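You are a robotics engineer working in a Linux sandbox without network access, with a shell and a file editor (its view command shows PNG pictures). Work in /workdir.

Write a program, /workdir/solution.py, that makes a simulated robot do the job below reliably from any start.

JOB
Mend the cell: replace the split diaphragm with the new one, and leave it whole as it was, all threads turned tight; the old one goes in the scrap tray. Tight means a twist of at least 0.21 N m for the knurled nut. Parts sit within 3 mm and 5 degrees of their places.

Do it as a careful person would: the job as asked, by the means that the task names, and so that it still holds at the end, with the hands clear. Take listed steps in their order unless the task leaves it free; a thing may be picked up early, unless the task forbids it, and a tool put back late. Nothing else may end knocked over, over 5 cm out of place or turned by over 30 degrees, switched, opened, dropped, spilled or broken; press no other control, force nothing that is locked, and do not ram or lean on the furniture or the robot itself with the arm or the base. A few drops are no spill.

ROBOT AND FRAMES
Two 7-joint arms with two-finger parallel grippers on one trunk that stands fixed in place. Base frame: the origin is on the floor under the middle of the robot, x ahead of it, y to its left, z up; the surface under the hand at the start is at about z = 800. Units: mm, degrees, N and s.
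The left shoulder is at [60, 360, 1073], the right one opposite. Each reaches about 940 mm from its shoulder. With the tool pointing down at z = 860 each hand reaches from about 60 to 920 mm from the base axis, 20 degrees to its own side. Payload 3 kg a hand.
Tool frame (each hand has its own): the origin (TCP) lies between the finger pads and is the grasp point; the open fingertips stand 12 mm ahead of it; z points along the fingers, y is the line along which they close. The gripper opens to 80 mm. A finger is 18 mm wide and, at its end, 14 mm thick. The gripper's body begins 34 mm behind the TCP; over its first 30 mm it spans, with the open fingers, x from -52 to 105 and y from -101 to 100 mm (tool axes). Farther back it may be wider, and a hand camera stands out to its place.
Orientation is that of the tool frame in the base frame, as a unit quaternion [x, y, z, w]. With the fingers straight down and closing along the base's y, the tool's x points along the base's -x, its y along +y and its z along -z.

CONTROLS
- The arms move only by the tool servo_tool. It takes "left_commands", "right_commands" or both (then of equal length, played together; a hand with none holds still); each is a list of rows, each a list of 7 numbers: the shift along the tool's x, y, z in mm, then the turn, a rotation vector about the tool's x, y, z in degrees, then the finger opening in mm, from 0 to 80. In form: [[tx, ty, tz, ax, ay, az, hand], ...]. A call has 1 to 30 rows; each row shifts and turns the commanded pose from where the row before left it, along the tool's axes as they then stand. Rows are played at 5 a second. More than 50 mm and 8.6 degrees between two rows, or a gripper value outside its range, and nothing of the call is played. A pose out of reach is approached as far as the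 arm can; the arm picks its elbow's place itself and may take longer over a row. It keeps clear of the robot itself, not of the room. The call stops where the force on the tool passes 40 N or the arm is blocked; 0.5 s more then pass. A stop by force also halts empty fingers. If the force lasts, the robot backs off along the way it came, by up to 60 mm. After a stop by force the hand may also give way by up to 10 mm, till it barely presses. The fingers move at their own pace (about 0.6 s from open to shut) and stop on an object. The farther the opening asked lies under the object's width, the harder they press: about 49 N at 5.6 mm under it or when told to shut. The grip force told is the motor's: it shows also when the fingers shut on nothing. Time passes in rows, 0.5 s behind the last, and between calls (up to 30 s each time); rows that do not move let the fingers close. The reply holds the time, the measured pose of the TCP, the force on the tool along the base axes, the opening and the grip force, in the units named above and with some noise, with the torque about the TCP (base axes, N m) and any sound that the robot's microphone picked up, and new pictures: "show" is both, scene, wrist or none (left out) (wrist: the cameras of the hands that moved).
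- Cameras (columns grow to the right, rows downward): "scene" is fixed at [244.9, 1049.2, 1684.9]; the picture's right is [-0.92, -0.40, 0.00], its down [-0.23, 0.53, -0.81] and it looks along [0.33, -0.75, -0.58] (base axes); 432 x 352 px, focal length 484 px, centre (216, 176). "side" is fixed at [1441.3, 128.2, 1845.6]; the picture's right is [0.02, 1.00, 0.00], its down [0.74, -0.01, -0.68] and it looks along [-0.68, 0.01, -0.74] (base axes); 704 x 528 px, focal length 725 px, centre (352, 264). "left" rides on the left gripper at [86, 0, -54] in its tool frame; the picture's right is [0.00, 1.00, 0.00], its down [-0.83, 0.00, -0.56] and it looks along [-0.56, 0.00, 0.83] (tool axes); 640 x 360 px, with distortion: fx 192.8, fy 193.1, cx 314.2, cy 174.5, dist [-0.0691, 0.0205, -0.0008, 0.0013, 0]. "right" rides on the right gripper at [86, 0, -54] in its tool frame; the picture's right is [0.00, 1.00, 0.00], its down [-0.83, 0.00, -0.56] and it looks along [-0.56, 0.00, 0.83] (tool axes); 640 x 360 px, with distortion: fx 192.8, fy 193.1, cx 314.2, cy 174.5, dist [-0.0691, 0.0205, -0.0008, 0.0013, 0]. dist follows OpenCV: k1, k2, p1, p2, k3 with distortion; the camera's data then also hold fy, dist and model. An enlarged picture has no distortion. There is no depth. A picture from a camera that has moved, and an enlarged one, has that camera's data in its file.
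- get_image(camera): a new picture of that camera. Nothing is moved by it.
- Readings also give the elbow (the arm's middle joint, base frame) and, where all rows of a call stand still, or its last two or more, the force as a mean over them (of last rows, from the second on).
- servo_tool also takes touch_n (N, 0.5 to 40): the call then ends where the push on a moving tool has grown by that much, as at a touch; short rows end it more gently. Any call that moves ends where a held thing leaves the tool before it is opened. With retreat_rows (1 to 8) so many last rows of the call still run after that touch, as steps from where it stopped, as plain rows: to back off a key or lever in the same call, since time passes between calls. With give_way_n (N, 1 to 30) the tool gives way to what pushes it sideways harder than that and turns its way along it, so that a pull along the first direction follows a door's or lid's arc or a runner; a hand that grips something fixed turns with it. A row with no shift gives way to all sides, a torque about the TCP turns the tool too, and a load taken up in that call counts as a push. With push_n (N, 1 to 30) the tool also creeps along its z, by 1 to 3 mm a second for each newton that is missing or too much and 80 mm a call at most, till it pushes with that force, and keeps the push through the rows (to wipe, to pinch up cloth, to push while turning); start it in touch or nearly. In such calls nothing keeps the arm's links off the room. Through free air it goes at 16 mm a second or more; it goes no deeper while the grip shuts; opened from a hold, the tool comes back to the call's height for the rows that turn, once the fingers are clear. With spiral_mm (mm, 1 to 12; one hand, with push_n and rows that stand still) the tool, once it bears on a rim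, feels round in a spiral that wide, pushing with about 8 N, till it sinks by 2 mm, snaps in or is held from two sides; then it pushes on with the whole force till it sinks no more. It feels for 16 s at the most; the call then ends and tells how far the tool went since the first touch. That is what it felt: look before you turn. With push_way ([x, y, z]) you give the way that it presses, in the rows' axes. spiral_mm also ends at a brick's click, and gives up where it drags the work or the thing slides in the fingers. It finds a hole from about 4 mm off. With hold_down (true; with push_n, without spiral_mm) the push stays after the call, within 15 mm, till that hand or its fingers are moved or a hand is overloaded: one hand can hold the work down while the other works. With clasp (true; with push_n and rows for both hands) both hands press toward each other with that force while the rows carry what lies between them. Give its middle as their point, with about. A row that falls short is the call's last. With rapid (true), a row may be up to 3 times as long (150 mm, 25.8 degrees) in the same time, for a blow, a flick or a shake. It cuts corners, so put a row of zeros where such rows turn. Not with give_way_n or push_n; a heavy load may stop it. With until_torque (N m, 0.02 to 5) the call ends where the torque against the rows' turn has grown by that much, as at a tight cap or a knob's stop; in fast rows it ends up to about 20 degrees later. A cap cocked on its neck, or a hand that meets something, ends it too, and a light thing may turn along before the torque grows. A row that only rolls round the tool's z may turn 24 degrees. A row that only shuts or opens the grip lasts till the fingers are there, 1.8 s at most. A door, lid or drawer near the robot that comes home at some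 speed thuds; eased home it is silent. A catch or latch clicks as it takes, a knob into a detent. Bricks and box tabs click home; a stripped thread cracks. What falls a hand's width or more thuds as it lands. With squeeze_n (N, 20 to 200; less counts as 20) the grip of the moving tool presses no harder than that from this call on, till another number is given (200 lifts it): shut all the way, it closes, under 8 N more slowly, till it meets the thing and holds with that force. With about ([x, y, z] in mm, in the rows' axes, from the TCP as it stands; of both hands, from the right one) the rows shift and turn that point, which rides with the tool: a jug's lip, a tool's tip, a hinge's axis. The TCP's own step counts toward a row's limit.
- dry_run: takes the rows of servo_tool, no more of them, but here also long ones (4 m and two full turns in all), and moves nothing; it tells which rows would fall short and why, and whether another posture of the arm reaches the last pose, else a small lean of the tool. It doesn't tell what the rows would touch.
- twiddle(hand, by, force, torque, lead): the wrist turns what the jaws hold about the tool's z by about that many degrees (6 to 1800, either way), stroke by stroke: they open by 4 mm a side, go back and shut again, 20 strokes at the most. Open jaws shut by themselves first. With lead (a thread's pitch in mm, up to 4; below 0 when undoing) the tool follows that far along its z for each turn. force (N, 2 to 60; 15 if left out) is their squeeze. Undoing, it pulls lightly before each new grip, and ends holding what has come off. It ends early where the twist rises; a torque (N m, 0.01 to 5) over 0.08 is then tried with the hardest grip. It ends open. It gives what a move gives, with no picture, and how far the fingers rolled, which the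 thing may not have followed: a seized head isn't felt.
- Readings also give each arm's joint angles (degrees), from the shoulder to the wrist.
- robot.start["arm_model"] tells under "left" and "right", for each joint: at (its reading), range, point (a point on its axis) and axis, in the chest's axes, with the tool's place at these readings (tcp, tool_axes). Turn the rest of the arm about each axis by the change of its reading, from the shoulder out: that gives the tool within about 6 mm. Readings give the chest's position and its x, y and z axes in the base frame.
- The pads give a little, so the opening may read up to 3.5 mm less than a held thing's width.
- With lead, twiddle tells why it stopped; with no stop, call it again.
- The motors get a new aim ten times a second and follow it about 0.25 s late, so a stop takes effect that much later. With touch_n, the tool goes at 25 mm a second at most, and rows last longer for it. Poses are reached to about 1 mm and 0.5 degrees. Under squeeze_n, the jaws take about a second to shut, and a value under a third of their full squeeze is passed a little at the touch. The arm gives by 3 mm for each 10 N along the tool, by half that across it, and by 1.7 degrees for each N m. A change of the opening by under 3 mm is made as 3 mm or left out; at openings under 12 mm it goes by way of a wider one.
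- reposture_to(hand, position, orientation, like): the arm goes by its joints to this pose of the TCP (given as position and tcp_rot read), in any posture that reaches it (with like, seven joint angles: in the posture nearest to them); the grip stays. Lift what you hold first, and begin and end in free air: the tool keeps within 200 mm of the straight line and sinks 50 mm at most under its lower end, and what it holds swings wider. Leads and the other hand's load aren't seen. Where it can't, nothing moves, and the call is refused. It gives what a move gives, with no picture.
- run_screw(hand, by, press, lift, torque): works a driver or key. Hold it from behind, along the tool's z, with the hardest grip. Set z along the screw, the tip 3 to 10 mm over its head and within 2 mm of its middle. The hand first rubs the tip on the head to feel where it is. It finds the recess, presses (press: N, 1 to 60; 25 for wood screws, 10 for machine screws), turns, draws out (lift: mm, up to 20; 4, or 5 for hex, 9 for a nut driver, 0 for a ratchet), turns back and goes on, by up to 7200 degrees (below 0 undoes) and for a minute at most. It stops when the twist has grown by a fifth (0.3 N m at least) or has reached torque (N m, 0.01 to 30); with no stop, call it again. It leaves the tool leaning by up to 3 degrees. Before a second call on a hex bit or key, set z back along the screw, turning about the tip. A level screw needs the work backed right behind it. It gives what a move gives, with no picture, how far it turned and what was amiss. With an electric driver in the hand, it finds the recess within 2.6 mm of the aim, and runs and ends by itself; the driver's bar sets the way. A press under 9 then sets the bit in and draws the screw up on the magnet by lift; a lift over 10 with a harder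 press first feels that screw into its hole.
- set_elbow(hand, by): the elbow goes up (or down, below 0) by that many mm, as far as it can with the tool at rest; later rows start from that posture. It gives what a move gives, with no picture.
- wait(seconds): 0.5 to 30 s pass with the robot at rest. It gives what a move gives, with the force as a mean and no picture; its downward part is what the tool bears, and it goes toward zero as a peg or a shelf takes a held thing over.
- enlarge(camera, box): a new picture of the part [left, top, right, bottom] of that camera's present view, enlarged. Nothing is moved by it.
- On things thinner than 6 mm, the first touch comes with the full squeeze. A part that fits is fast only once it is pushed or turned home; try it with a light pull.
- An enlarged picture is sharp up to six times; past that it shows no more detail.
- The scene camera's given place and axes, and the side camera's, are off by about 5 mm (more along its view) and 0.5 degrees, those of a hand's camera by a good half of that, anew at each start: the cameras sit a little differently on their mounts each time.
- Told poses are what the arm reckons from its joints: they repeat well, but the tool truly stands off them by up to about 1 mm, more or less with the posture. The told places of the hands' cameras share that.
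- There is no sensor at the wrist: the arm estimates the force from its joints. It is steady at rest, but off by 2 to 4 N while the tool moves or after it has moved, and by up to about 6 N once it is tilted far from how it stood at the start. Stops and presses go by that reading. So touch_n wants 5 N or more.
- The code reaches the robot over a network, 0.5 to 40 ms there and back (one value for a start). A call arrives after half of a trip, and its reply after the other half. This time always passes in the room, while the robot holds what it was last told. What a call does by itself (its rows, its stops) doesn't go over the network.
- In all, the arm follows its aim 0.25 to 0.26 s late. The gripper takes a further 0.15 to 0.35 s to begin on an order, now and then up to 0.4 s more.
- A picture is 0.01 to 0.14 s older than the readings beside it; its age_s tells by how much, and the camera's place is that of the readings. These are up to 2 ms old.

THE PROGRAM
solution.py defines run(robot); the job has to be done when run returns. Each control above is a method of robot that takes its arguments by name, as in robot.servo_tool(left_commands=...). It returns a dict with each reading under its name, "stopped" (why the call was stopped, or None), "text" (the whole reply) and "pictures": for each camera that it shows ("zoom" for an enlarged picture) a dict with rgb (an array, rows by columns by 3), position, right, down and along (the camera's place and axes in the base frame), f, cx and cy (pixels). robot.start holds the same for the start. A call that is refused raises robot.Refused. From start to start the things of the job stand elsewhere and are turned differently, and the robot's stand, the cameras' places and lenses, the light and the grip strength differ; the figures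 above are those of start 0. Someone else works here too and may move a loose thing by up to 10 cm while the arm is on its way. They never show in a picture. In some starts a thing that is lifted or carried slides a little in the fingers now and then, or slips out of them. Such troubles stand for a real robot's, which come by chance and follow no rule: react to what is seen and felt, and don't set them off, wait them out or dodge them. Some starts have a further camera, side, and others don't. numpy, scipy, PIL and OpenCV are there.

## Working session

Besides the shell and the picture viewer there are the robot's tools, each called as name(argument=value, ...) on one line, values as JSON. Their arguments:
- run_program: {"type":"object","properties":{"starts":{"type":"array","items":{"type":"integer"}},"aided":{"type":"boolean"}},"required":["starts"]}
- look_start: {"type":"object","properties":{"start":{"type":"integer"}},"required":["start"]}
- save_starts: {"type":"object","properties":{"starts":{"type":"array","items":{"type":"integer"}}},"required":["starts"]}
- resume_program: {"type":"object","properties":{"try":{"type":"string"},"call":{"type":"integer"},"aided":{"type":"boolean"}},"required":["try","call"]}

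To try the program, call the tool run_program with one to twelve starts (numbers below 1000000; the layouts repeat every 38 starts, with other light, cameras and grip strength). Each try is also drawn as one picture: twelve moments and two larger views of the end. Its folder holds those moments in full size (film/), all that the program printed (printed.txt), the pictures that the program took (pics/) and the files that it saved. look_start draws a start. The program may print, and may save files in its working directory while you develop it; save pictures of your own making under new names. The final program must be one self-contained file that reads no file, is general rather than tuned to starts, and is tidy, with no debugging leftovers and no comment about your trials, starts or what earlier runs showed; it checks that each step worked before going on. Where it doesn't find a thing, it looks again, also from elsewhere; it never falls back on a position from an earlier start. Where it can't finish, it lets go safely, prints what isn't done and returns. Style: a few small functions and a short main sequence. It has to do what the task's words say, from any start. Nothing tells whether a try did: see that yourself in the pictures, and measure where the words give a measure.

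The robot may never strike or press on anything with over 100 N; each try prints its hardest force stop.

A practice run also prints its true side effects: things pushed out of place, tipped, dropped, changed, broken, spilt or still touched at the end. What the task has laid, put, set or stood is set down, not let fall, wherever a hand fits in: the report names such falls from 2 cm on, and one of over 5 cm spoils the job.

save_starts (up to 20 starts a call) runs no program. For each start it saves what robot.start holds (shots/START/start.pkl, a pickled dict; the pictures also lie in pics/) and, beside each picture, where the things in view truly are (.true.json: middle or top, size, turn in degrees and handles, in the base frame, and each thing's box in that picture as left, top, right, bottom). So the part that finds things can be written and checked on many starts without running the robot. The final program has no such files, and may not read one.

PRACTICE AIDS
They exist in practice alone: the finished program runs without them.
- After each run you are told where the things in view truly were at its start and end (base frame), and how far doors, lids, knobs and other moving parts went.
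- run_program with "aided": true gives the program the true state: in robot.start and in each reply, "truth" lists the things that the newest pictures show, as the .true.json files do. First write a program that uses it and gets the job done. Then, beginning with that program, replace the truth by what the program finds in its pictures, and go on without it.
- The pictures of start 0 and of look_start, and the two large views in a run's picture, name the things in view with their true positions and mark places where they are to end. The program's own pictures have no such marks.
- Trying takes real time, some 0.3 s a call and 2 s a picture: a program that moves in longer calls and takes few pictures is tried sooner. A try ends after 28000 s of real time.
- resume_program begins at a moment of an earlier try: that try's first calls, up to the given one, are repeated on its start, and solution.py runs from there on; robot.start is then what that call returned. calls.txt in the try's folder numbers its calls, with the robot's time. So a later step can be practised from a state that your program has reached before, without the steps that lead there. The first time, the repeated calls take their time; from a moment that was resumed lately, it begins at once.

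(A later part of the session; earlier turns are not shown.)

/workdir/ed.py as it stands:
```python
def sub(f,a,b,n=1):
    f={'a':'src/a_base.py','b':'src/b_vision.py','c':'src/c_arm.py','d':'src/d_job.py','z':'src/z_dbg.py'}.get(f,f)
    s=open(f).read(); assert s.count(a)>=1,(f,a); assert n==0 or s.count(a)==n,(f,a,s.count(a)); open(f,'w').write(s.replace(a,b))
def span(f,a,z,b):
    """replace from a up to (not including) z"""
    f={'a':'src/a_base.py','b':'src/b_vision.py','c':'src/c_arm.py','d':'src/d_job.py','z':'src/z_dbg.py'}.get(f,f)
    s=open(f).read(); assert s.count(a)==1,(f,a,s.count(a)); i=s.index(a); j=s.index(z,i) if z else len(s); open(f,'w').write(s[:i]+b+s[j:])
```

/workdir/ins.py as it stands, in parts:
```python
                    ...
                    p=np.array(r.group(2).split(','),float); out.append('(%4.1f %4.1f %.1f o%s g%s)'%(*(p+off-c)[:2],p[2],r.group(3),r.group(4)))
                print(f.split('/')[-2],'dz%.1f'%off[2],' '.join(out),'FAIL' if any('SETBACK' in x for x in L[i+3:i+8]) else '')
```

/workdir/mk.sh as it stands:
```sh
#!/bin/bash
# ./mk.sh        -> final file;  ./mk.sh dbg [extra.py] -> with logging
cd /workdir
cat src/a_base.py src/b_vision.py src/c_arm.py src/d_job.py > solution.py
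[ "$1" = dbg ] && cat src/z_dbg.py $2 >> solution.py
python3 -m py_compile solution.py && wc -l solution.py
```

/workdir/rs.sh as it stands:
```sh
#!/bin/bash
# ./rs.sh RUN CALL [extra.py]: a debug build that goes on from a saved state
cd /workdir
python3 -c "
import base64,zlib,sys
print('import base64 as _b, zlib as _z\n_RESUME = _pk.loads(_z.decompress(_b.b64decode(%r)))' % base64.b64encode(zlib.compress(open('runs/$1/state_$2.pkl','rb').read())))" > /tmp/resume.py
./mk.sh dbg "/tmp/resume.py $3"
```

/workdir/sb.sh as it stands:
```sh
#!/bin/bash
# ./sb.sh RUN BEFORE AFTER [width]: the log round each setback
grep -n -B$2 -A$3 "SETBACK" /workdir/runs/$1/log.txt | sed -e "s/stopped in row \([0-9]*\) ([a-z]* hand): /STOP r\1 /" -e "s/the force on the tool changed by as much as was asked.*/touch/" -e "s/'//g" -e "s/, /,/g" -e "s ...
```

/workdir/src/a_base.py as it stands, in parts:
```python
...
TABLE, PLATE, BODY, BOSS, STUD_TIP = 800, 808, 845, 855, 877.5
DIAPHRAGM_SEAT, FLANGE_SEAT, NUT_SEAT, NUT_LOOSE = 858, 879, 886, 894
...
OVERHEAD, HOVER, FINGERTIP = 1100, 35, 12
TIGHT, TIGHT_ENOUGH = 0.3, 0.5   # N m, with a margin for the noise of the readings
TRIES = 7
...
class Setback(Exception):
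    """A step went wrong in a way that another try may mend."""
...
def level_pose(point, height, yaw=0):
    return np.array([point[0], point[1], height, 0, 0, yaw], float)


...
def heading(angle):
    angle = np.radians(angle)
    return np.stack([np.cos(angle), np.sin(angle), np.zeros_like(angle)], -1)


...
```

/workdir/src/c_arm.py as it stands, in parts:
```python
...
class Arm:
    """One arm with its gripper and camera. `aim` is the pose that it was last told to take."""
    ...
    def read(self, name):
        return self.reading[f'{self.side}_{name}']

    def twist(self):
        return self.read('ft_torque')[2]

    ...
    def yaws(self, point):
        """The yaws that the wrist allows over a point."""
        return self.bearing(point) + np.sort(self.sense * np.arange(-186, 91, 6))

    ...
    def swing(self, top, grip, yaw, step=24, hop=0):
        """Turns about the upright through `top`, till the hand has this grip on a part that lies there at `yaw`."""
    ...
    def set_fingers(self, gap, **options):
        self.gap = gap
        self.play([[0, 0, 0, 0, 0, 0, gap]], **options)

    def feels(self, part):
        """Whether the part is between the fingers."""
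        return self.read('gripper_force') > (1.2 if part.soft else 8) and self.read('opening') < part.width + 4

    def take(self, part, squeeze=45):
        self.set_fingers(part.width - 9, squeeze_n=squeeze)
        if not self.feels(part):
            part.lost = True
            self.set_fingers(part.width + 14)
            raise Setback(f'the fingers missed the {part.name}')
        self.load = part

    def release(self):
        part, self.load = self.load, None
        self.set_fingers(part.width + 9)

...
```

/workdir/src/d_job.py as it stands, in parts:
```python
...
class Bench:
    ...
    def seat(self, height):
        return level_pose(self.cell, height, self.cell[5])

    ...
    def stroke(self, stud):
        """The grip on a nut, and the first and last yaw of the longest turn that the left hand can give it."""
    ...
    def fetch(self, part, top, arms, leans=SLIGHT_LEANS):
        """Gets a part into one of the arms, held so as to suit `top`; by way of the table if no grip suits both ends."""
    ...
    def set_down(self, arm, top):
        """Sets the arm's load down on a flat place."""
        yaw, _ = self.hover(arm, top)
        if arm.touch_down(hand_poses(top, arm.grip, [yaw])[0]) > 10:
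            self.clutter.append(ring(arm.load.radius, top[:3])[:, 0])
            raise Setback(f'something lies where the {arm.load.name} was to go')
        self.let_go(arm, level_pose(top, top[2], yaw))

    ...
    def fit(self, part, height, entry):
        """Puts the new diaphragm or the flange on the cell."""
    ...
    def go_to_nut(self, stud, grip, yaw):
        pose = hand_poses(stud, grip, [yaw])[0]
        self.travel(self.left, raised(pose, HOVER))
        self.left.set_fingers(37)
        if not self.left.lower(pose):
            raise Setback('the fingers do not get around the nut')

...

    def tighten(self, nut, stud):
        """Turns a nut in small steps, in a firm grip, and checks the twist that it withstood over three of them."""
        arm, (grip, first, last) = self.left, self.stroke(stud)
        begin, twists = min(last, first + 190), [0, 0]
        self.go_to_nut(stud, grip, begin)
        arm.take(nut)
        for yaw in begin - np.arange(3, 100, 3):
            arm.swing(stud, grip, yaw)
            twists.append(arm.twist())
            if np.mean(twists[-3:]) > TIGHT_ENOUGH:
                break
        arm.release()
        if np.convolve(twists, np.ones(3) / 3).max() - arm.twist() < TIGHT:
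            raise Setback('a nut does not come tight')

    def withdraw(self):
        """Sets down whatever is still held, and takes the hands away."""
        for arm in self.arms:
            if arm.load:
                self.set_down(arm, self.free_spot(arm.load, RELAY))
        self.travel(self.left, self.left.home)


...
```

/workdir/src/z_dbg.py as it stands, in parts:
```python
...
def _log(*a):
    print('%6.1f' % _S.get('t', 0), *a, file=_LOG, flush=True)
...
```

run_program(starts=[400,4], aided=true)

```text
start 400: the program ran to its end; ended at 203 s after 132 calls; force stops 0; side effects: none; picture: runs/029_start400/film.png
truly, at the start (base frame, mm): new diaphragm middle [683.0, 108.0, 805.0], turned 130.0 degrees; clamp flange middle [761.0, 234.0, 869.0], turned -88.0 degrees; knurled nut middle [802.0, 235.0, 876.0], turned -88.0 degrees; knurled nut middle [723.0, 185.0, 876.0], turned -88.0 degrees; knurled nut middle [719.0, 279.0, 876.0], turned -88.0 degrees; split diaphragm middle [748.0, 233.0, 852.0], turned -88.0 degrees; scrap tray top [813.0, 44.0, 803.0], turned -6.0 degrees; scrap tray middle [813.0, 44.0, 815.0], turned -6.0 degrees
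truly, at the end (base frame, mm): new diaphragm middle [683.0, 109.0, 805.0], turned 129.0 degrees; clamp flange middle [761.0, 234.0, 869.0], turned -88.0 degrees; knurled nut middle [802.0, 235.0, 876.0], turned -88.0 degrees; knurled nut middle [723.0, 185.0, 876.0], turned -88.0 degrees; knurled nut middle [719.0, 279.0, 876.0], turned -101.0 degrees; split diaphragm middle [748.0, 233.0, 852.0], turned -88.0 degrees; scrap tray top [813.0, 44.0, 803.0], turned -6.0 degrees
The cell is mended.

start 4: the program ran to its end; ended at 185 s after 134 calls; force stops 0; side effects: none; picture: runs/029_start4/film.png
truly, at the start (base frame, mm): new diaphragm middle [484.0, -223.0, 805.0], turned 147.0 degrees; clamp flange middle [655.0, -32.0, 869.0], turned -96.0 degrees; knurled nut middle [696.0, -37.0, 876.0], turned -96.0 degrees; knurled nut middle [610.0, -75.0, 876.0], turned -96.0 degrees; knurled nut middle [621.0, 18.0, 876.0], turned -96.0 degrees; split diaphragm middle [642.0, -31.0, 852.0], turned -96.0 degrees; scrap tray top [587.0, -357.0, 803.0], turned -96.0 degrees; scrap tray middle [587.0, -357.0, 815.0], turned -96.0 degrees
truly, at the end (base frame, mm): new diaphragm middle [484.0, -223.0, 805.0], turned 139.0 degrees; clamp flange middle [655.0, -32.0, 869.0], turned -96.0 degrees; knurled nut middle [696.0, -37.0, 876.0], turned -96.0 degrees; knurled nut middle [610.0, -75.0, 876.0], turned -96.0 degrees; knurled nut middle [621.0, 18.0, 876.0], turned -111.0 degrees; split diaphragm middle [642.0, -31.0, 852.0], turned -96.0 degrees; scrap tray top [587.0, -357.0, 803.0], turned -96.0 degrees; retest tray middle [503.0, -665.0, 817.0], turned -98.0 degrees; scrap tray middle [587.0, -357.0, 815.0], turned -96.0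 degrees
The cell is mended.
```

```bash
cd /workdir && for r in 029_start400 029_start4; do python3 - <<E
import re
log=open('runs/$r/log.txt').read()
for seg in log.split('ASK ')[1:]:
    print(seg.split('\n')[0], re.findall(r' o ([\d.]+) ([-\d.]+) j',seg)[:2])
seg=log.split('===== over')[1]
print([ (t.split(',')[2].strip(),o,g) for t,o,g in re.findall(r'T \[([^\]]*)\] o ([\d.]+) ([-\d.]+) j',seg)], 'heard' in seg)
E
done
```

```text
45 45 [('43.9', '3.5'), ('43.9', '4.1')]
45 45 [('44.1', '3.8'), ('44.1', '3.9')]
45 45 [('44.1', '4.2'), ('44.1', '4.2')]
47 45 [('46.2', '5.2'), ('56.5', '0.0')]
47 45 [('46.2', '2.6'), ('46.2', '2.8')]
47 45 [('46.4', '3.2'), ('46.4', '3.7')]
47 45 [('46.4', '2.7'), ('46.4', '2.3')]
47 45 [('46.6', '3.3'), ('46.4', '2.8')]
49 45 [('47.7', '2.3'), ('47.9', '2.1')]
49 45 [('49.1', '2.8'), ('49.4', '2.7')]
45 200 [('44.3', '3.7'), ('44.3', '4.2')]
45 200 [('44.9', '5.0'), ('44.7', '3.8')]
45 200 [('45.4', '2.7'), ('45.4', '3.2')]
47 200 [('46.0', '4.2'), ('46.0', '3.9')]
47 200 [('47.7', '2.9'), ('47.0', '1.1')]
47 200 [('47.2', '2.5'), ('47.2', '3.1')]
47 200 [('46.2', '2.7'), ('46.2', '3.2')]
47 200 [('47.0', '2.1'), ('47.0', '1.8')]
49 200 [('47.7', '2.8'), ('47.5', '2.4')]
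49 200 [('47.5', '3.0'), ('47.5', '3.1')]
[('-0.05', '68.5', '0.0'), ('0.06', '79.6', '0.0'), ('0.05', '37.0', '0.1'), ('0.04', '37.0', '0.1'), ('0.04', '37.0', '0.0'), ('0.02', '37.0', '0.0'), ('0.09', '26.9', '43.5'), ('0.19', '26.7', '42.9'), ('0.1', '26.2', '41.3'), ('-0.18', '26.0', '40.6'), ('0.13', '25.8', '39.5'), ('0.24', '25.8', '39.6'), ('0.25', '25.8', '40.1'), ('0.32', '25.8', '39.6'), ('0.41', '25.8', '39.7'), ('0.31', '26.0', '40.4'), ('0.6', '26.0', '40.1'), ('0.56', '26.2', '41.9'), ('0.55', '26.7', '42.9'), ('0.48', '26.9', '43.1'), ('0.39', '26.9', '43.3'), ('0.39', '26.9', '43.7'), ('0.25', '26.9', '44.2'), ('0.11', '26.7', '43.5'), ('0.14', '26.5', '41.3'), ('0.02', '26.2', '41.1'), ('0.04', '36.1', '0.1'), ('-0.06', '36.1', '0.0')] False
45 45 [('45.6', '3.9'), ('45.6', '4.0')]
45 45 [('45.6', '3.3'), ('45.6', '3.7')]
45 45 [('45.5', '3.4'), ('45.6', '3.8')]
47 45 [('47.3', '3.8'), ('47.2', '2.8')]
47 45 [('48.6', '2.5'), ('44.7', '4.1')]
47 45 [('47.5', '3.1'), ('47.5', '2.8')]
47 45 [('46.1', '4.0'), ('46.1', '3.5')]
47 45 [('47.5', '3.1'), ('47.5', '3.3')]
49 45 [('48.0', '2.7'), ('48.0', '2.5')]
49 45 [('41.2', '6.8'), ('49.3', '0.8')]
45 200 [('45.6', '4.0'), ('45.6', '3.8')]
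45 200 [('45.6', '3.7'), ('45.6', '3.9')]
45 200 [('45.5', '4.5'), ('45.5', '3.9')]
47 200 [('47.2', '3.2'), ('47.2', '2.6')]
47 200 [('45.8', '3.8'), ('45.8', '3.9')]
47 200 [('47.5', '2.4'), ('47.5', '2.8')]
47 200 [('45.8', '3.0'), ('45.8', '3.7')]
47 200 [('47.5', '2.3'), ('47.5', '3.1')]
49 200 [('47.6', '2.5'), ('47.6', '2.5')]
49 200 [('49.0', '2.0'), ('49.0', '2.3')]
[('0.09', '68.0', '0.1'), ('0.11', '37.0', '0.1'), ('0.15', '37.0', '0.0'), ('0.15', '37.0', '0.0'), ('0.13', '37.0', '0.1'), ('0.06', '26.0', '34.5'), ('0.25', '26.0', '34.7'), ('0.11', '26.0', '34.5'), ('0.59', '26.0', '34.7'), ('0.55', '26.0', '35.6'), ('0.47', '26.3', '35.6'), ('0.41', '26.5', '36.9'), ('0.4', '26.7', '38.1'), ('0.27', '26.9', '38.3'), ('0.43', '27.0', '38.5'), ('0.3', '26.9', '38.8'), ('0.34', '26.7', '38.1'), ('0.08', '26.6', '36.7'), ('0.07', '26.3', '35.6'), ('-0.04', '26.0', '34.6'), ('0.3', '26.0', '34.4'), ('0.25', '25.9', '42.7'), ('0.64', '26.0', '43.3'), ('0.67', '26.2', '43.2'), ('0.39', '26.5', '43.3'), ('-0.16', '36.5', '0.1'), ('0.01', '36.5', '0.1')] False
```

```bash
cd /workdir && cat > /tmp/e.py <<'E'
from ed import *
sub('a',"TIGHT, TIGHT_ENOUGH = 0.3, 0.5   # N m, with a margin for the noise of the readings","TIGHT = 0.3   # N m, with a margin for the noise of the readings")
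span('d',"    def tighten(self","    def withdraw",'''    def tighten(self, nut, stud):
        """Turns a nut in small steps, in a firm grip, till it has withstood the full twist in eight of them."""
        arm, (grip, first, last) = self.left, self.stroke(stud)
        begin, *yaws = np.arange(min(last, first + 200), first, -3)
        self.go_to_nut(stud, grip, begin)
        idle, withstood = max(arm.twist(), 0), 0
        arm.take(nut, 200)
        while yaws and withstood < 8:
            arm.swing(stud, grip, yaws.pop(0))
            withstood += arm.twist() - idle > TIGHT
        arm.release()
        if withstood < 8:
            raise Setback('a nut does not come tight')

''')
sub('c',"(1.2 if part.soft else 8)","(0.7 if part.soft else 8)")
E
PYTHONPATH=. python3 /tmp/e.py; sed -n '/def tighten/,/def sits/p' src/d_job.py
cat > exp_ins.py <<'E'

_C = dict(under=9, squeeze=45, early=False)
def _take(self, part, squeeze=45):
    self.set_fingers(part.width - _C['under'], squeeze_n=_C['squeeze'])
    if not self.feels(part):
        part.lost = True; self.set_fingers(part.width + 14); raise Setback('missed')
    self.load = part
Arm.take = _take
_press = Arm.press
def _press2(s, pose, force):
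    r = _press(s, pose, force)
    return 0 if _C['early'] and s.load and force == 8 else r
Arm.press = _press2
_plan2 = plan
def plan(bench):
    next(_plan2(bench)); cell = bench.cell.copy()
    for name, c in (('A2', dict(under=7.3, squeeze=200, early=False)), ('B', dict(under=7.3, squeeze=200, early=True)), ('A', dict(under=9, squeeze=200, early=False))):
        for k in range(7):
            _C.update(c); bench.cell = cell + np.r_[0.8 * heading(60 * k) * (k < 6), 0, 0, 0]
            _log('===== fit the new', name, k)
            def fit_():
                try: bench.fit(bench.new, DIAPHRAGM_SEAT, BOSS + 11 - DIAPHRAGM_SEAT)
                except Setback as e: _log('SETBACK', e); raise
            yield '%s %d' % (name, k), fit_
            yield 'take out', partial(bench.fetch, bench.new, bench.seat(DIAPHRAGM_SEAT), [bench.left])
E
./rs.sh 027_start400 201 exp_ins.py
```

```text
    def tighten(self, nut, stud):
        """Turns a nut in small steps, in a firm grip, till it has withstood the full twist in eight of them."""
        arm, (grip, first, last) = self.left, self.stroke(stud)
        begin, *yaws = np.arange(min(last, first + 200), first, -3)
        self.go_to_nut(stud, grip, begin)
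        idle, withstood = max(arm.twist(), 0), 0
        arm.take(nut, 200)
        while yaws and withstood < 8:
            arm.swing(stud, grip, yaws.pop(0))
            withstood += arm.twist() - idle > TIGHT
        arm.release()
        if withstood < 8:
            raise Setback('a nut does not come tight')

    def withdraw(self):
        """Sets down whatever is still held, and takes the hands away."""
        for arm in self.arms:
            if arm.load:
                self.set_down(arm, self.free_spot(arm.load, RELAY))
        self.travel(self.left, self.left.home)


def sits(part, seat):
1404 solution.py
```

resume_program(try="027_start400", call=201, aided=true)

```text
start 400: the program ran to its end; ended at 1081 s after 502 calls; force stops 1, the hardest at 40 N; side effects: none; picture: runs/030_start400/film.png
truly, at the start (base frame, mm): new diaphragm middle [683.0, 108.0, 805.0], turned 130.0 degrees; clamp flange middle [761.0, 234.0, 869.0], turned -88.0 degrees; knurled nut middle [802.0, 235.0, 876.0], turned -88.0 degrees; knurled nut middle [723.0, 185.0, 876.0], turned -88.0 degrees; knurled nut middle [719.0, 279.0, 876.0], turned -88.0 degrees; split diaphragm middle [748.0, 233.0, 852.0], turned -88.0 degrees; scrap tray top [813.0, 44.0, 803.0], turned -6.0 degrees; scrap tray middle [813.0, 44.0, 815.0], turned -6.0 degrees
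truly, at the end (base frame, mm): new diaphragm middle [501.0, 0.0, 805.0], turned 13.0 degrees; clamp flange middle [770.0, 483.0, 810.0], turned -90.0 degrees; knurled nut middle [648.0, 373.0, 810.0], turned -130.0 degrees; knurled nut middle [657.0, 443.0, 810.0], turned -98.0 degrees; knurled nut middle [719.0, 382.0, 810.0], turned -160.0 degrees; split diaphragm middle [813.0, 45.0, 809.0], turned -70.0 degrees; scrap tray top [814.0, 43.0, 803.0], turned -6.0 degrees
The cell is mended.
```

```bash
cd /workdir && python3 ins.py 030; grep -E "FELT|=====|SIGHT.* 858" runs/030_start400/log.txt | grep -A2 ===== | grep -v "^--" | sed -E 's/.*(fit the new.*)/\1/; s/.*SIGHT.*(mid \[[^]]*\]).*(\[\(.*)/   \1 \2/; s/.*FELT \[[^]]*\] ([-0-9.]*).*/ felt \1/' | paste - - - | cut -c1-200
```

```text
030_start400 dz-14.1 (-0.6  0.1 876.2 o47.0 g2.2) (-0.4  0.5 870.0 o45.6 g2.9) (-0.2 -0.3 857.2 o46.2 g5.5) 
030_start400 dz-8.3 ( 0.3 -0.3 870.6 o52.5 g43.0) ( 0.1 -0.4 860.6 o52.5 g43.0) 
030_start400 dz-9.1 ( 0.3 -0.8 871.6 o52.3 g42.3) ( 0.7 -0.8 861.3 o52.3 g42.6) 
030_start400 dz-9.2 (-0.1  0.3 872.3 o52.3 g43.1) ( 0.4 -0.4 861.3 o52.3 g42.9) 
030_start400 dz-9.3 ( 0.2  0.3 871.3 o52.3 g42.9) ( 0.4  0.1 861.2 o52.3 g43.5) 
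030_start400 dz-9.1 ( 0.3 -0.1 871.9 o52.3 g42.3) ( 0.2 -0.0 866.0 o52.3 g42.8) ( 0.5  0.4 861.2 o52.3 g42.8) 
030_start400 dz-8.3 (-0.5 -0.8 870.8 o52.5 g43.4) (-0.0 -0.4 860.1 o52.5 g43.5) 
030_start400 dz-8.7 ( 0.4 -0.3 871.2 o52.5 g43.1) ( 0.8 -0.3 862.8 o52.5 g42.9) 
030_start400 dz-7.9 (-0.6  0.2 870.1 o52.3 g42.8) ( 0.0 -0.2 861.5 o52.3 g42.6) 
030_start400 dz-9.0 (-0.1  0.2 871.5 o52.3 g43.1) ( 0.5 -0.6 861.3 o52.3 g43.2) 
030_start400 dz-8.8 ( 0.2  0.1 871.4 o52.3 g43.9) ( 0.4  0.0 861.2 o52.3 g43.6) 
030_start400 dz-9.0 (-0.6  0.6 871.8 o52.3 g43.3) ( 0.3  0.6 861.4 o52.3 g43.3) 
030_start400 dz-8.9 ( 0.5  0.3 871.5 o52.3 g43.1) ( 0.8  0.4 865.4 o52.3 g43.2) 
030_start400 dz-8.1 ( 0.6 -0.6 870.4 o52.5 g42.7) ( 0.8 -0.6 860.7 o52.5 g42.8) 
030_start400 dz-9.2 (-0.1  0.4 871.8 o52.3 g42.8) ( 0.1  0.3 861.4 o52.3 g43.0) 
030_start400 dz-9.0 ( 0.1  0.6 871.9 o52.3 g43.6) ( 0.1 -0.4 861.4 o52.3 g43.3) 
030_start400 dz-8.4 ( 0.3 -0.2 871.2 o52.3 g43.5) ( 0.9 -0.5 861.0 o52.3 g43.7) 
030_start400 dz-9.5 (-0.3 -0.4 871.9 o52.5 g43.1) ( 0.8 -0.1 861.5 o52.3 g43.3) 
030_start400 dz-8.5 ( 0.6  0.4 871.3 o52.5 g42.9) ( 0.7  0.2 861.1 o52.5 g43.5) 
030_start400 dz-8.5 ( 0.4 -0.6 871.4 o52.5 g42.7) ( 0.3 -0.3 866.2 o52.5 g42.9) (-0.1  0.1 860.7 o52.3 g43.0) 
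030_start400 dz-7.8 (-0.0  0.2 870.8 o52.7 g43.8) ( 0.6  0.0 860.2 o52.7 g43.3) 
fit the new diaphragm call 201	fit the new A2 0	   mid [748.72 233.13 852.21] [('new diaph', [748.0, 233.0, 852.0], 0)]
 felt -0.10	fit the new A2 1	   mid [748.38 233.74 852.31] [('new diaph', [748.0, 234.0, 852.0], 0)]
 felt -0.10	fit the new A2 2	   mid [748.12 232.88 852.25] [('new diaph', [748.0, 233.0, 852.0], 0)]
 felt -0.20	fit the new A2 3	   mid [747.68 232.89 852.1 ] [('new diaph', [748.0, 233.0, 852.0], 0)]
 felt -0.10	fit the new A2 4	   mid [747.85 232.91 852.12] [('new diaph', [748.0, 233.0, 852.0], 0)]
 felt -0.20	fit the new A2 5	   mid [748.68 232.69 852.05] [('new diaph', [748.0, 233.0, 852.0], 0)]
 felt -0.20	fit the new A2 6	   mid [747.87 232.37 852.13] [('new diaph', [748.0, 233.0, 852.0], 0)]
 felt -0.20	fit the new B 0	   mid [748.71 232.78 852.34] [('new diaph', [748.0, 233.0, 852.0], 0)]
 felt 0.00	fit the new B 1	   mid [748.29 233.46 852.2 ] [('new diaph', [748.0, 234.0, 852.0], 0)]
 felt -0.20	fit the new B 2	   mid [747.54 233.25 852.29] [('new diaph', [747.0, 233.0, 852.0], 0)]
 felt 0.00	fit the new B 3	   mid [747.8  232.97 852.15] [('new diaph', [747.0, 233.0, 852.0], 0)]
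 felt -0.20	fit the new B 4	   mid [747.68 233.19 852.15] [('new diaph', [747.0, 233.0, 852.0], 0)]
 felt -0.10	fit the new B 5	   mid [748.25 232.94 851.82] [('new diaph', [748.0, 233.0, 852.0], 0)]
 felt -0.20	fit the new B 6	   mid [748.44 232.58 852.  ] [('new diaph', [748.0, 233.0, 852.0], 0)]
 felt 0.10	fit the new A 0	   mid [748.55 233.51 852.09] [('new diaph', [748.0, 233.0, 852.0], 0)]
 felt 0.00	fit the new A 1	   mid [748.52 233.45 852.09] [('new diaph', [748.0, 234.0, 852.0], 0)]
 felt -0.20	fit the new A 2	   mid [747.85 233.5  852.15] [('new diaph', [748.0, 234.0, 852.0], 0)]
 felt -0.20	fit the new A 3	   mid [747.76 232.89 852.27] [('new diaph', [747.0, 233.0, 852.0], 0)]
 felt -0.10	fit the new A 4	   mid [748.36 232.71 852.3 ] [('new diaph', [748.0, 233.0, 852.0], 0)]
 felt 0.00	fit the new A 5	   mid [747.6  232.71 852.3 ] [('new diaph', [747.0, 233.0, 852.0], 0)]
 felt -0.20	fit the new A 6	   mid [748.12 233.14 852.08] [('new diaph', [748.0, 233.0, 852.0], 0)]
 felt 0.00		
```

```bash
cd /workdir && python3 - <<'E'
s=open('exp_ins.py').read()
s=s.replace("""            yield 'take out', partial(bench.fetch, bench.new, bench.seat(DIAPHRAGM_SEAT), [bench.left])
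""","""            spot = level_pose(cell[:2] + (-140, 0), 811)
            yield 'take out', lambda: bench.set_down(bench.fetch(bench.new, spot, [bench.left]), spot)
""").replace("('A', dict(under=9, squeeze=200, early=False))","('A3', dict(under=5.5, squeeze=200, early=False)), ('A', dict(under=9, squeeze=200, early=False))")
open('exp_ins.py','w').write(s)
E
./rs.sh 027_start400 201 exp_ins.py
```

```text
1405 solution.py
```

resume_program(try="027_start400", call=201, aided=true)

```text
start 400: the program ran to its end; ended at 2004 s after 1063 calls; force stops 3, the hardest at 40 N; side effects: none; picture: runs/031_start400/film.png
truly, at the start (base frame, mm): new diaphragm middle [683.0, 108.0, 805.0], turned 130.0 degrees; clamp flange middle [761.0, 234.0, 869.0], turned -88.0 degrees; knurled nut middle [802.0, 235.0, 876.0], turned -88.0 degrees; knurled nut middle [723.0, 185.0, 876.0], turned -88.0 degrees; knurled nut middle [719.0, 279.0, 876.0], turned -88.0 degrees; split diaphragm middle [748.0, 233.0, 852.0], turned -88.0 degrees; scrap tray top [813.0, 44.0, 803.0], turned -6.0 degrees; scrap tray middle [813.0, 44.0, 815.0], turned -6.0 degrees
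truly, at the end (base frame, mm): new diaphragm middle [498.0, 2.0, 805.0], turned 147.0 degrees; clamp flange middle [770.0, 483.0, 810.0], turned -90.0 degrees; knurled nut middle [648.0, 373.0, 810.0], turned -130.0 degrees; knurled nut middle [657.0, 443.0, 810.0], turned -98.0 degrees; knurled nut middle [719.0, 382.0, 810.0], turned -160.0 degrees; split diaphragm middle [813.0, 45.0, 809.0], turned -70.0 degrees; scrap tray top [814.0, 43.0, 803.0], turned -6.0 degrees
A try to A2 2 failed: the new diaphragm does not go home.
A try to A2 5 failed: the new diaphragm does not go home.
A try to B 0 failed: the new diaphragm does not come free.
A try to B 6 failed: the new diaphragm slipped out of the fingers.
A try to A3 2 failed: the new diaphragm slipped out of the fingers.
A try to A3 2 failed: the new diaphragm slipped out of the fingers.
A try to A3 2 failed: the new diaphragm does not go home.
A try to A3 4 failed: the new diaphragm does not go home.
A try to A3 5 failed: the new diaphragm does not come free.
A try to A3 5 failed: the new diaphragm slipped out of the fingers.
A try to A3 5 failed: the new diaphragm slipped out of the fingers.
A try to A 1 failed: the new diaphragm does not go home.
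A try to A 1 failed: the new diaphragm does not go home.
A try to A 1 failed: the new diaphragm does not go home.
A try to A 1 failed: the new diaphragm does not go home.
A try to A 1 failed: the new diaphragm does not go home.
A try to A 1 failed: the new diaphragm does not go home.
A try to A 1 failed: the new diaphragm does not go home.
Not done: A 1, and all steps after it.
```

```bash
cd /workdir; sed -i "s/print(f.split('\/')\[-2\],/print(f.split('\/')[-2],L[0][12:18],/" ins.py && python3 ins.py 031 | cut -c13-; grep -E "FELT" runs/031_start400/log.txt | sed -E 's/.*FELT \[[^]]*\] ([-0-9.]*).*/\1/' | tr '\n' ' '; grep -n "limit at" runs/031_start400/log.txt | cut -c1-200
```

```text
 A2 0 dz-9.8 ( 0.3  0.3 872.0 o47.0 g2.6) ( 0.8  0.7 863.5 o47.7 g5.4) 
 A2 1 dz-8.3 (-0.5 -0.1 870.3 o46.8 g2.3) (-0.3 -0.2 867.1 o46.2 g8.0) ( 1.6  0.1 857.3 o51.0 g17.0) 
 A2 2 dz-8.8 (-0.5  0.7 871.3 o45.8 g2.3) (-0.3  0.7 867.3 o45.8 g3.2) ( 0.0  1.0 867.1 o45.6 g2.6) FAIL
 A2 2 dz-7.2 (-0.0  0.2 869.0 o45.8 g3.2) ( 0.5 -0.2 866.4 o46.2 g4.8) ( 1.4  0.1 857.4 o52.3 g44.1) 
 A2 3 dz-8.5 (-0.5  0.7 871.6 o46.8 g2.5) (-0.1  0.9 864.4 o47.5 g5.3) ( 1.1  0.6 857.5 o47.2 g7.4) 
 A2 4 dz-7.4 ( 0.2  0.8 870.0 o46.8 g2.5) (-0.1  0.9 864.2 o51.2 g27.1) ( 1.5  0.2 857.5 o52.5 g44.2) 
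 A2 5 dz-8.8 (-0.2 -0.2 871.3 o46.8 g2.6) FAIL
 A2 5 dz-10.5 ( 0.1  0.0 873.2 o46.8 g2.5) (-0.1 -0.6 867.3 o46.8 g2.5) ( 0.3  0.4 857.6 o47.0 g5.5) 
 A2 6 dz-8.7 ( 0.4 -0.5 871.4 o46.8 g2.8) (-0.4 -0.2 865.4 o46.0 g3.1) (-0.0 -0.3 857.6 o52.1 g44.2) 
 B 0 dz-10.7 (-0.2  1.1 873.3 o47.0 g3.0) (-0.7  1.8 862.4 o49.1 g18.1) 
 B 1 dz-8.4 (-0.3  0.2 871.7 o47.0 g2.7) (-0.3  0.5 866.1 o47.5 g8.7) 
 B 2 dz-7.9 (-0.8  0.2 870.3 o46.8 g2.1) ( 0.0  0.3 865.9 o47.2 g4.7) 
 B 3 dz-8.0 (-0.4  0.3 870.5 o46.8 g2.5) (-0.1  0.7 864.9 o46.8 g6.6) 
 B 4 dz-8.2 (-0.4 -0.1 870.9 o45.6 g3.0) ( 0.5 -0.2 864.2 o46.2 g7.6) 
 B 5 dz-8.7 (-0.5 -0.1 871.2 o45.4 g3.1) ( 0.0 -0.1 866.3 o45.6 g4.1) 
 B 6 dz-9.2 ( 0.5  0.4 871.4 o46.4 g3.1) ( 0.1  0.2 863.8 o56.3 g0.1) FAIL
 A3 0 dz-9.1 (-0.6  0.6 872.4 o48.5 g1.7) ( 0.2  0.4 863.2 o52.3 g28.4) ( 0.5 -0.3 857.3 o53.1 g32.4) 
 A3 1 dz-9.2 ( 0.0 -0.4 871.6 o47.9 g1.9) ( 0.0  0.1 859.2 o48.3 g4.6) 
 A3 2 dz-13.0  FAIL
 A3 2 dz-14.1 ( 0.3  0.1 876.2 o48.3 g1.7) ( 0.8 -0.1 864.7 o52.5 g28.2) 
 A3 3 dz-9.1 (-0.1 -0.6 871.5 o47.9 g2.1) (-0.1 -0.7 867.1 o48.3 g3.1) ( 1.2 -0.5 857.4 o52.5 g29.3) 
 A3 4 dz-12.4  FAIL
 A3 4 dz-14.3 ( 0.3  0.2 877.4 o48.5 g1.7) (-0.1  0.4 873.6 o51.4 g14.7) ( 0.2  0.2 867.3 o51.9 g25.2) 
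 A3 5 dz-9.9 (-0.7 -0.1 872.2 o48.3 g1.7) (-0.3  0.3 861.0 o48.5 g2.7) 
 A3 6 dz-8.7 ( 0.0  0.0 871.1 o48.3 g2.1) (-0.2 -0.2 863.8 o52.5 g27.8) ( 1.3  0.1 857.6 o52.9 g28.8) 
 A 0 dz-8.4 (-0.8  0.6 870.7 o45.6 g3.1) ( 0.5 -0.2 865.3 o45.8 g16.9) ( 1.1 -0.0 857.6 o46.2 g9.6) 
 A 1 dz-8.6 (-0.3  0.1 870.9 o43.9 g3.9) ( 0.4  0.3 867.5 o43.7 g4.5) ( 0.8 -0.2 867.1 o43.9 g5.1) FAIL
 A 1 dz-7.0 ( 0.3 -0.2 869.5 o43.7 g4.4) (-0.2 -0.5 866.6 o43.9 g5.3) ( 0.2 -0.8 866.1 o44.3 g7.1) FAIL
 A 1 dz-6.3 ( 0.2 -0.0 868.7 o43.9 g4.4) ( 0.3  0.2 867.5 o43.9 g5.1) ( 0.6  0.8 867.3 o43.7 g4.1) FAIL
 A 1 dz-6.6 ( 0.3  0.1 869.2 o43.9 g4.6) (-0.1 -0.0 867.6 o43.7 g4.8) ( 0.4  0.2 867.3 o43.7 g3.9) FAIL
 A 1 dz-6.3 (-0.0  0.0 869.3 o43.9 g5.0) ( 0.4 -0.1 867.6 o43.9 g4.4) ( 0.5 -0.9 866.7 o43.9 g5.4) FAIL
 A 1 dz-6.2 ( 0.6  0.0 868.4 o43.9 g4.6) ( 0.1 -0.6 867.9 o43.9 g4.9) (-0.0 -1.6 866.6 o43.9 g4.8) FAIL
 A 1 dz-6.4 ( 0.7 -0.7 868.6 o43.9 g4.6) ( 0.3 -1.6 866.4 o43.9 g4.5) ( 1.1 -1.8 866.4 o43.9 g3.9) FAIL
-0.10 0.10 0.10 -0.10 -0.30 -0.10 -0.10 0.10 0.00 -0.20 0.00 -0.10 -0.10 -0.10 -0.10 -0.20 -0.10 -0.10 -0.20 -0.20 -0.10 0.10 57: 476.1   #254 l 10 {'touch_n': 25} p [751.2, 233.7, 857.3] F [-0.3, 0.2, 0.5] T [-0.2, -0.06, -0.19] o 51.0 17.0 j [10, 41, 1, 91, -1, 47, 12] stopped in row 10 (left hand): the force on the tool p
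278: 777.6   #463 l 9 {'touch_n': 25} p [748.7, 233.0, 857.6] F [-1.9, -0.4, 1.0] T [-0.16, 0.1, -0.05] o 52.1 44.2 j [9, 41, 2, 92, -2, 46, 13] stopped in row 8 (left hand): the force on the tool pas
448:1006.3   #624 l 10 {'touch_n': 8} p [747.2, 233.5, 864.9] F [-0.8, 0.9, -0.9] T [-0.2, 0.03, 0.06] o 46.8 6.6 j [9, 40, 2, 92, -2, 47, 13] stopped in row 6 (left hand): the force on the tool passe
```

```bash
cd /workdir && ./sb.sh 031_start400 4 0 190 | head -64; ./sb.sh 027_start388 6 0 190
```

```text
96- 528.0 #291 l 2 {touch_n: 8} p [747.9,234.7,871.3] F [0.4,0.2,-0.8] o 45.8 2.3 j [9,39,1,92,-1,48,13] [stops so far: 1,the hardest at 40 N]
97- 529.8 #292 l 10 {touch_n: 8} p [748.1,234.7,867.3] F [-0.4,-0.8,-0.3] o 45.8 3.2 j [9,40,1,91,-1,48,12] STOP r6 touch
98- 532.0 #293 l 10 {touch_n: 25} p [748.4,235.0,867.1] F [-0.3,-0.7,2.5] o 45.6 2.6 j [9,40,2,91,-1,48,12] STOP r8 touch
99- 533.9 #294 l 7 {touch_n: 32} p [747.8,234.1,895.3] F [0.9,1.4,-2.9] o 45.8 2.5 j [9,37,1,91,-1,51,13] [stops so far: 1,the hardest at 40 N]
100: 533.9 SETBACK the new diaphragm does not go home
--
226- 707.7 #414 l 4 {touch_n: 8} p [748.9,232.4,883.0] F [0.5,1.4,-0.4] o 47.0 2.8 j [8,38,2,92,-1,49,13] [stops so far: 1,the hardest at 40 N]
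227- 708.8 #415 l 3 {touch_n: 8} p [749.0,232.3,875.7] F [0.5,1.5,0.8] o 46.8 2.6 j [9,39,2,92,-1,48,13] [stops so far: 1,the hardest at 40 N]
228- 709.9 #416 l 2 {touch_n: 8} p [748.9,232.3,871.3] F [1.4,0.8,0.7] o 46.8 2.6 j [9,39,2,92,-2,48,13] STOP r2 the held thing left the tool; the commanded pose is now the [stops so far: 1,
229- 711.8 #417 l 7 {touch_n: 32} p [749.0,232.5,896.7] F [0.6,-0.5,-3.9] o 46.8 2.3 j [8,37,2,91,-1,50,13] [stops so far: 1,the hardest at 40 N]
230: 711.8 SETBACK the new diaphragm does not go home
--
310- 819.0 #493 l 2 {touch_n: 8} p [606.3,231.4,814.4] F [1.4,1.4,0.4] o 68.0 0.0 j [9,27,4,124,-4,29,2] [stops so far: 2,the hardest at 40 N]
311- 820.9 #494 l 1 {squeeze_n: 200} p [606.4,231.5,814.6] F [1.4,1.1,0.0] o 46.4 2.9 j [9,27,4,124,-4,29,2] [stops so far: 2,the hardest at 40 N]
312- 821.2 #495 l 9 {touch_n: 20} p [606.4,231.5,814.6] F [1.2,1.3,0.2] o 46.2 2.5 j [9,27,4,124,-4,29,2] STOP r1 the held thing left the tool; the commanded pose is now the [stops so far: 2
313- 822.4 #496 l 1 {} p [606.4,231.5,814.6] F [1.5,1.2,0.2] o 63.4 0.3 j [9,27,4,124,-4,29,2] [stops so far: 2,the hardest at 40 N]
314: 822.4 SETBACK the new diaphragm does not come free
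--
565-1165.1 #735 l 4 {touch_n: 8} p [747.1,234.1,883.9] F [0.6,0.8,-1.0] o 46.4 3.2 j [10,38,1,91,-1,50,13] [stops so far: 3,the hardest at 40 N]
566-1166.2 #736 l 3 {touch_n: 8} p [747.0,232.7,875.1] F [1.5,1.7,-0.5] o 46.4 3.2 j [10,39,1,91,-1,50,13] [stops so far: 3,the hardest at 40 N]
567-1167.2 #737 l 2 {touch_n: 8} p [747.9,233.4,871.4] F [1.5,0.2,0.0] o 46.4 3.1 j [10,40,1,91,-1,50,13] [stops so far: 3,the hardest at 40 N]
568-1169.4 #738 l 10 {touch_n: 8} p [747.5,233.2,863.8] F [0.4,0.5,-0.3] o 56.3 0.1 j [10,40,1,90,-1,49,13] STOP r8 touch
569:1169.4 SETBACK the new diaphragm slipped out of the fingers
--
686-1335.7 #849 l 3 {touch_n: 8} p [608.6,233.0,817.3] F [0.8,0.9,-0.4] o 67.6 0.1 j [8,27,4,124,-4,29,3] [stops so far: 3,the hardest at 40 N]
687-1336.7 #850 l 2 {touch_n: 8} p [607.9,232.5,814.0] F [0.9,1.8,-0.5] o 67.6 0.0 j [9,27,4,124,-4,28,3] [stops so far: 3,the hardest at 40 N]
688-1338.6 #851 l 1 {squeeze_n: 200} p [607.9,232.5,814.2] F [1.0,1.9,-0.4] o 48.9 1.4 j [9,27,4,124,-4,28,3] [stops so far: 3,the hardest at 40 N]
689-1340.9 #852 l 9 {touch_n: 20} p [608.3,231.9,849.2] F [0.4,2.3,-3.0] o 48.3 0.0 j [8,22,5,124,-3,33,2] [stops so far: 3,the hardest at 40 N]
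690:1340.9 SETBACK the new diaphragm slipped out of the fingers
--
703-1366.1 #865 l 3 {touch_n: 8} p [609.1,232.5,817.2] F [1.7,0.4,0.7] o 68.0 0.2 j [3,27,9,124,-9,30,6] [stops so far: 3,the hardest at 40 N]
704-1367.0 #866 l 2 {touch_n: 8} p [609.3,232.6,814.1] F [2.8,0.8,1.3] o 68.0 0.0 j [3,27,9,124,-9,29,6] [stops so far: 3,the hardest at 40 N]
705-1368.0 #867 l 1 {squeeze_n: 200} p [609.3,232.6,814.3] F [2.8,0.8,1.7] o 48.7 3.6 j [3,27,9,124,-9,29,6] [stops so far: 3,the hardest at 40 N]
706-1370.3 #868 l 9 {touch_n: 20} p [609.4,232.8,849.3] F [1.3,0.7,-1.9] o 48.1 0.0 j [3,23,10,124,-7,33,5] [stops so far: 3,the hardest at 40 N]
707:1370.3 SETBACK the new diaphragm slipped out of the fingers
--
726-1404.0 SIGHT #887 new diaphragm 1 near [747.46 233.79 893. ] -> OK mid [747.25 233.2 883.49] tilt [ 1. -172.] yaw 2 q93% e8 [(new diaph,[748.0,233.0,883.0],0)]
727-1405.3 #888 l 3 {touch_n: 8} p [747.1,233.4,888.1] F [0.6,0.0,-1.8] o 48.7 3.2 j [0,38,13,91,-10,51,18] [stops so far: 3,the hardest at 40 N]
728-1406.1 #889 l 3 {touch_n: 8} p [747.1,233.3,879.0] F [1.1,2.6,-1.9] o 48.5 2.0 j [-2,40,14,91,-12,50,19] STOP r3 the held thing left the tool; the commanded pose is now the [stops so far
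729-1407.9 #890 l 6 {touch_n: 32} p [747.1,233.3,899.9] F [2.0,1.3,-1.5] o 48.3 1.6 j [-2,38,15,91,-11,52,18] [stops so far: 3,the hardest at 40 N]
730:1407.9 SETBACK the new diaphragm does not go home
--
813-1521.1 SIGHT #969 new diaphragm 1 near [747.46 232.4 893. ] -> OK mid [745.81 231.99 884.22] tilt [ 2. 177.] yaw 1 q91% e7 [(new diaph,[747.0,232.0,883.0],0)]
814-1522.4 #970 l 3 {touch_n: 8} p [749.4,231.9,886.7] F [0.0,2.7,-1.7] o 48.9 3.6 j [3,38,9,92,-7,49,16] [stops so far: 3,the hardest at 40 N]
815-1523.5 #971 l 3 {touch_n: 8} p [748.4,233.2,878.5] F [0.1,1.5,0.2] o 48.5 1.1 j [3,39,9,92,-8,48,16] STOP r3 the held thing left the tool; the commanded pose is now the [stops so far: 3,
816-1525.2 #972 l 6 {touch_n: 32} p [748.2,233.3,899.6] F [-0.1,1.2,-2.9] o 48.5 1.2 j [3,37,9,92,-7,50,16] [stops so far: 3,the hardest at 40 N]
817:1525.2 SETBACK the new diaphragm does not go home
--
856-1575.8 #1009 l 2 {touch_n: 8} p [607.9,234.3,813.8] F [1.3,1.9,-1.5] o 67.4 0.1 j [3,27,9,124,-9,29,6] [stops so far: 3,the hardest at 40 N]
857-1577.6 #1010 l 1 {squeeze_n: 200} p [608.0,234.4,814.1] F [0.8,2.3,-0.7] o 48.9 2.1 j [3,27,9,124,-9,29,6] [stops so far: 3,the hardest at 40 N]
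858-1580.3 #1011 l 9 {touch_n: 20} p [607.9,233.8,848.7] F [0.3,1.3,-2.6] o 46.6 1.9 j [2,23,10,125,-7,33,5] STOP r9 the held thing left the tool; the commanded pose is now the [stops so far
859-1581.1 #1012 l 1 {} p [607.8,233.8,848.7] F [0.3,1.3,-2.5] o 63.0 0.0 j [2,23,10,125,-7,33,5] [stops so far: 3,the hardest at 40 N]
860:1581.1 SETBACK the new diaphragm does not come free
--
866-1588.9 #1018 l 2 {touch_n: 8} p [607.6,233.2,814.0] F [-0.2,0.1,-2.1] o 68.0 0.0 j [3,27,9,124,-9,29,6] [stops so far: 3,the hardest at 40 N]
867-1590.0 #1019 l 1 {squeeze_n: 200} p [607.7,233.1,814.3] F [0.1,-0.2,-1.6] o 48.7 3.1 j [3,27,9,124,-9,29,6] [stops so far: 3,the hardest at 40 N]
868-1592.3 #1020 l 9 {touch_n: 20} p [607.8,233.3,849.0] F [2.5,1.7,-2.7] o 48.9 4.0 j [2,23,10,125,-7,33,5] [stops so far: 3,the hardest at 40 N]
869-1595.2 #1021 l 15 {} p [748.2,231.9,930.1] F [0.4,1.5,-1.5] o 48.1 0.1 j [4,35,7,89,-5,56,15] STOP r12 the held thing left the tool; the commanded pose is now the [stops so far: 3,the ha
870:1595.2 SETBACK the new diaphragm slipped out of the fingers
--
913-1699.4 #1064 l 2 {touch_n: 8} p [499.0,-1.1,814.3] F [0.3,1.7,0.1] o 67.6 0.1 j [22,29,17,123,-16,30,10] [stops so far: 3,the hardest at 40 N]
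914-1701.1 #1065 l 1 {squeeze_n: 200} p [499.1,-1.1,814.4] F [0.2,1.6,0.2] o 48.9 2.5 j [22,29,17,123,-16,30,11] [stops so far: 3,the hardest at 40 N]
915-1703.4 #1066 l 9 {touch_n: 20} p [498.7,-1.3,849.7] F [-0.3,0.6,-1.5] o 48.7 1.0 j [20,24,19,123,-13,34,9] [stops so far: 3,the hardest at 40 N]
916-1708.6 #1067 l 23 {} p [748.1,232.2,897.2] F [0.8,2.0,-0.9] o 48.3 0.1 j [6,38,6,90,-5,52,15] [heard: thud,stops so far: 3,the hardest at 40 N]
212- 412.4 #208 l 11 {touch_n: 8} p [760.2,79.9,826.7] F [0.9,1.9,0.6] o 67.4 0.1 j [17,55,7,71,-7,55,39] 
213- 413.5 #209 l 3 {touch_n: 8} p [760.0,80.7,818.3] F [0.1,1.3,0.1] o 67.4 0.1 j [17,56,7,71,-7,54,39] 
214- 414.4 #210 l 2 {touch_n: 8} p [759.3,81.5,814.7] F [-0.4,0.8,1.3] o 67.4 0.0 j [17,56,7,71,-7,54,39] 
215- 415.5 #211 l 1 {squeeze_n: 45} p [759.9,81.2,815.0] F [0.5,1.5,0.6] o 45.4 3.9 j [17,56,7,71,-7,54,39] 
216- 417.9 #212 l 9 {touch_n: 20} p [759.6,81.5,849.7] F [0.8,0.4,-0.7] o 45.4 4.0 j [16,52,8,72,-7,56,39] 
217- 419.7 #213 l 14 {} p [736.0,87.2,930.1] F [0.5,1.4,-0.4] o 44.4 0.0 j [16,41,8,80,-6,60,37] STOP r7 the held thing left the tool; the commanded pose is now the [heard: thud]
218: 419.7 SETBACK the new diaphragm slipped out of the fingers
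--
227- 440.4 #222 set_elbow l p [755.7,78.8,935.9] F [0.8,0.7,-0.7] j [16,45,8,71,-7,64,-42]
228- 443.2 #223 l 11 {rapid: True} p [760.6,79.0,875.5] F [1.3,2.2,0.4] o 79.4 0.1 j [25,50,-4,71,4,59,34] 
229- 444.5 #224 l 1 {} p [760.6,79.1,875.5] F [1.3,2.2,0.4] o 67.4 0.1 j [25,50,-4,71,4,59,34] 
230- 444.5 SIGHT #225 new diaphragm 1 near [760.74 78.85 811.58] -> OK mid [760.96 78.74 805.71] tilt [ 1. -163.] yaw 12 q96% e8 [(new diaph,[761.0,79.0,805.0],0)]
231- 447.3 #226 l 11 {touch_n: 8} p [760.6,78.7,827.2] F [0.7,0.6,0.1] o 67.4 0.0 j [24,55,-4,70,4,55,34] 
232- 448.5 #227 l 3 {touch_n: 8} p [760.9,78.8,823.5] F [0.0,1.8,1.6] o 67.7 1.2 j [25,55,-4,70,4,55,34] STOP r3 touch
233: 448.5 SETBACK something is in the way of the new diaphragm
--
265- 525.1 #259 l 11 {touch_n: 8} p [763.1,33.9,828.1] F [1.6,1.5,1.2] o 67.9 0.0 j [23,60,3,60,-4,60,13] 
266- 526.2 #260 l 3 {touch_n: 8} p [762.7,32.8,820.2] F [1.2,1.6,0.0] o 67.9 0.0 j [23,61,3,60,-4,60,13] 
267- 527.1 #261 l 2 {touch_n: 8} p [763.4,33.8,815.9] F [0.5,1.1,-0.1] o 67.9 0.0 j [23,62,3,59,-4,59,13] 
268- 529.3 #262 l 1 {squeeze_n: 45} p [763.6,33.5,815.0] F [1.9,1.8,0.1] o 45.4 4.1 j [23,62,3,59,-4,59,13] 
269- 531.6 #263 l 9 {touch_n: 20} p [763.7,33.6,850.7] F [1.8,2.8,-1.6] o 45.4 3.8 j [23,58,3,60,-3,62,12] 
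270- 533.1 #264 l 22 {} p [763.5,32.9,958.2] F [1.0,2.6,-0.9] o 44.6 0.1 j [23,51,4,57,-3,72,12] STOP r5 the held thing left the tool; the commanded pose is now the [heard: thud]
271: 533.1 SETBACK the new diaphragm slipped out of the fingers
```

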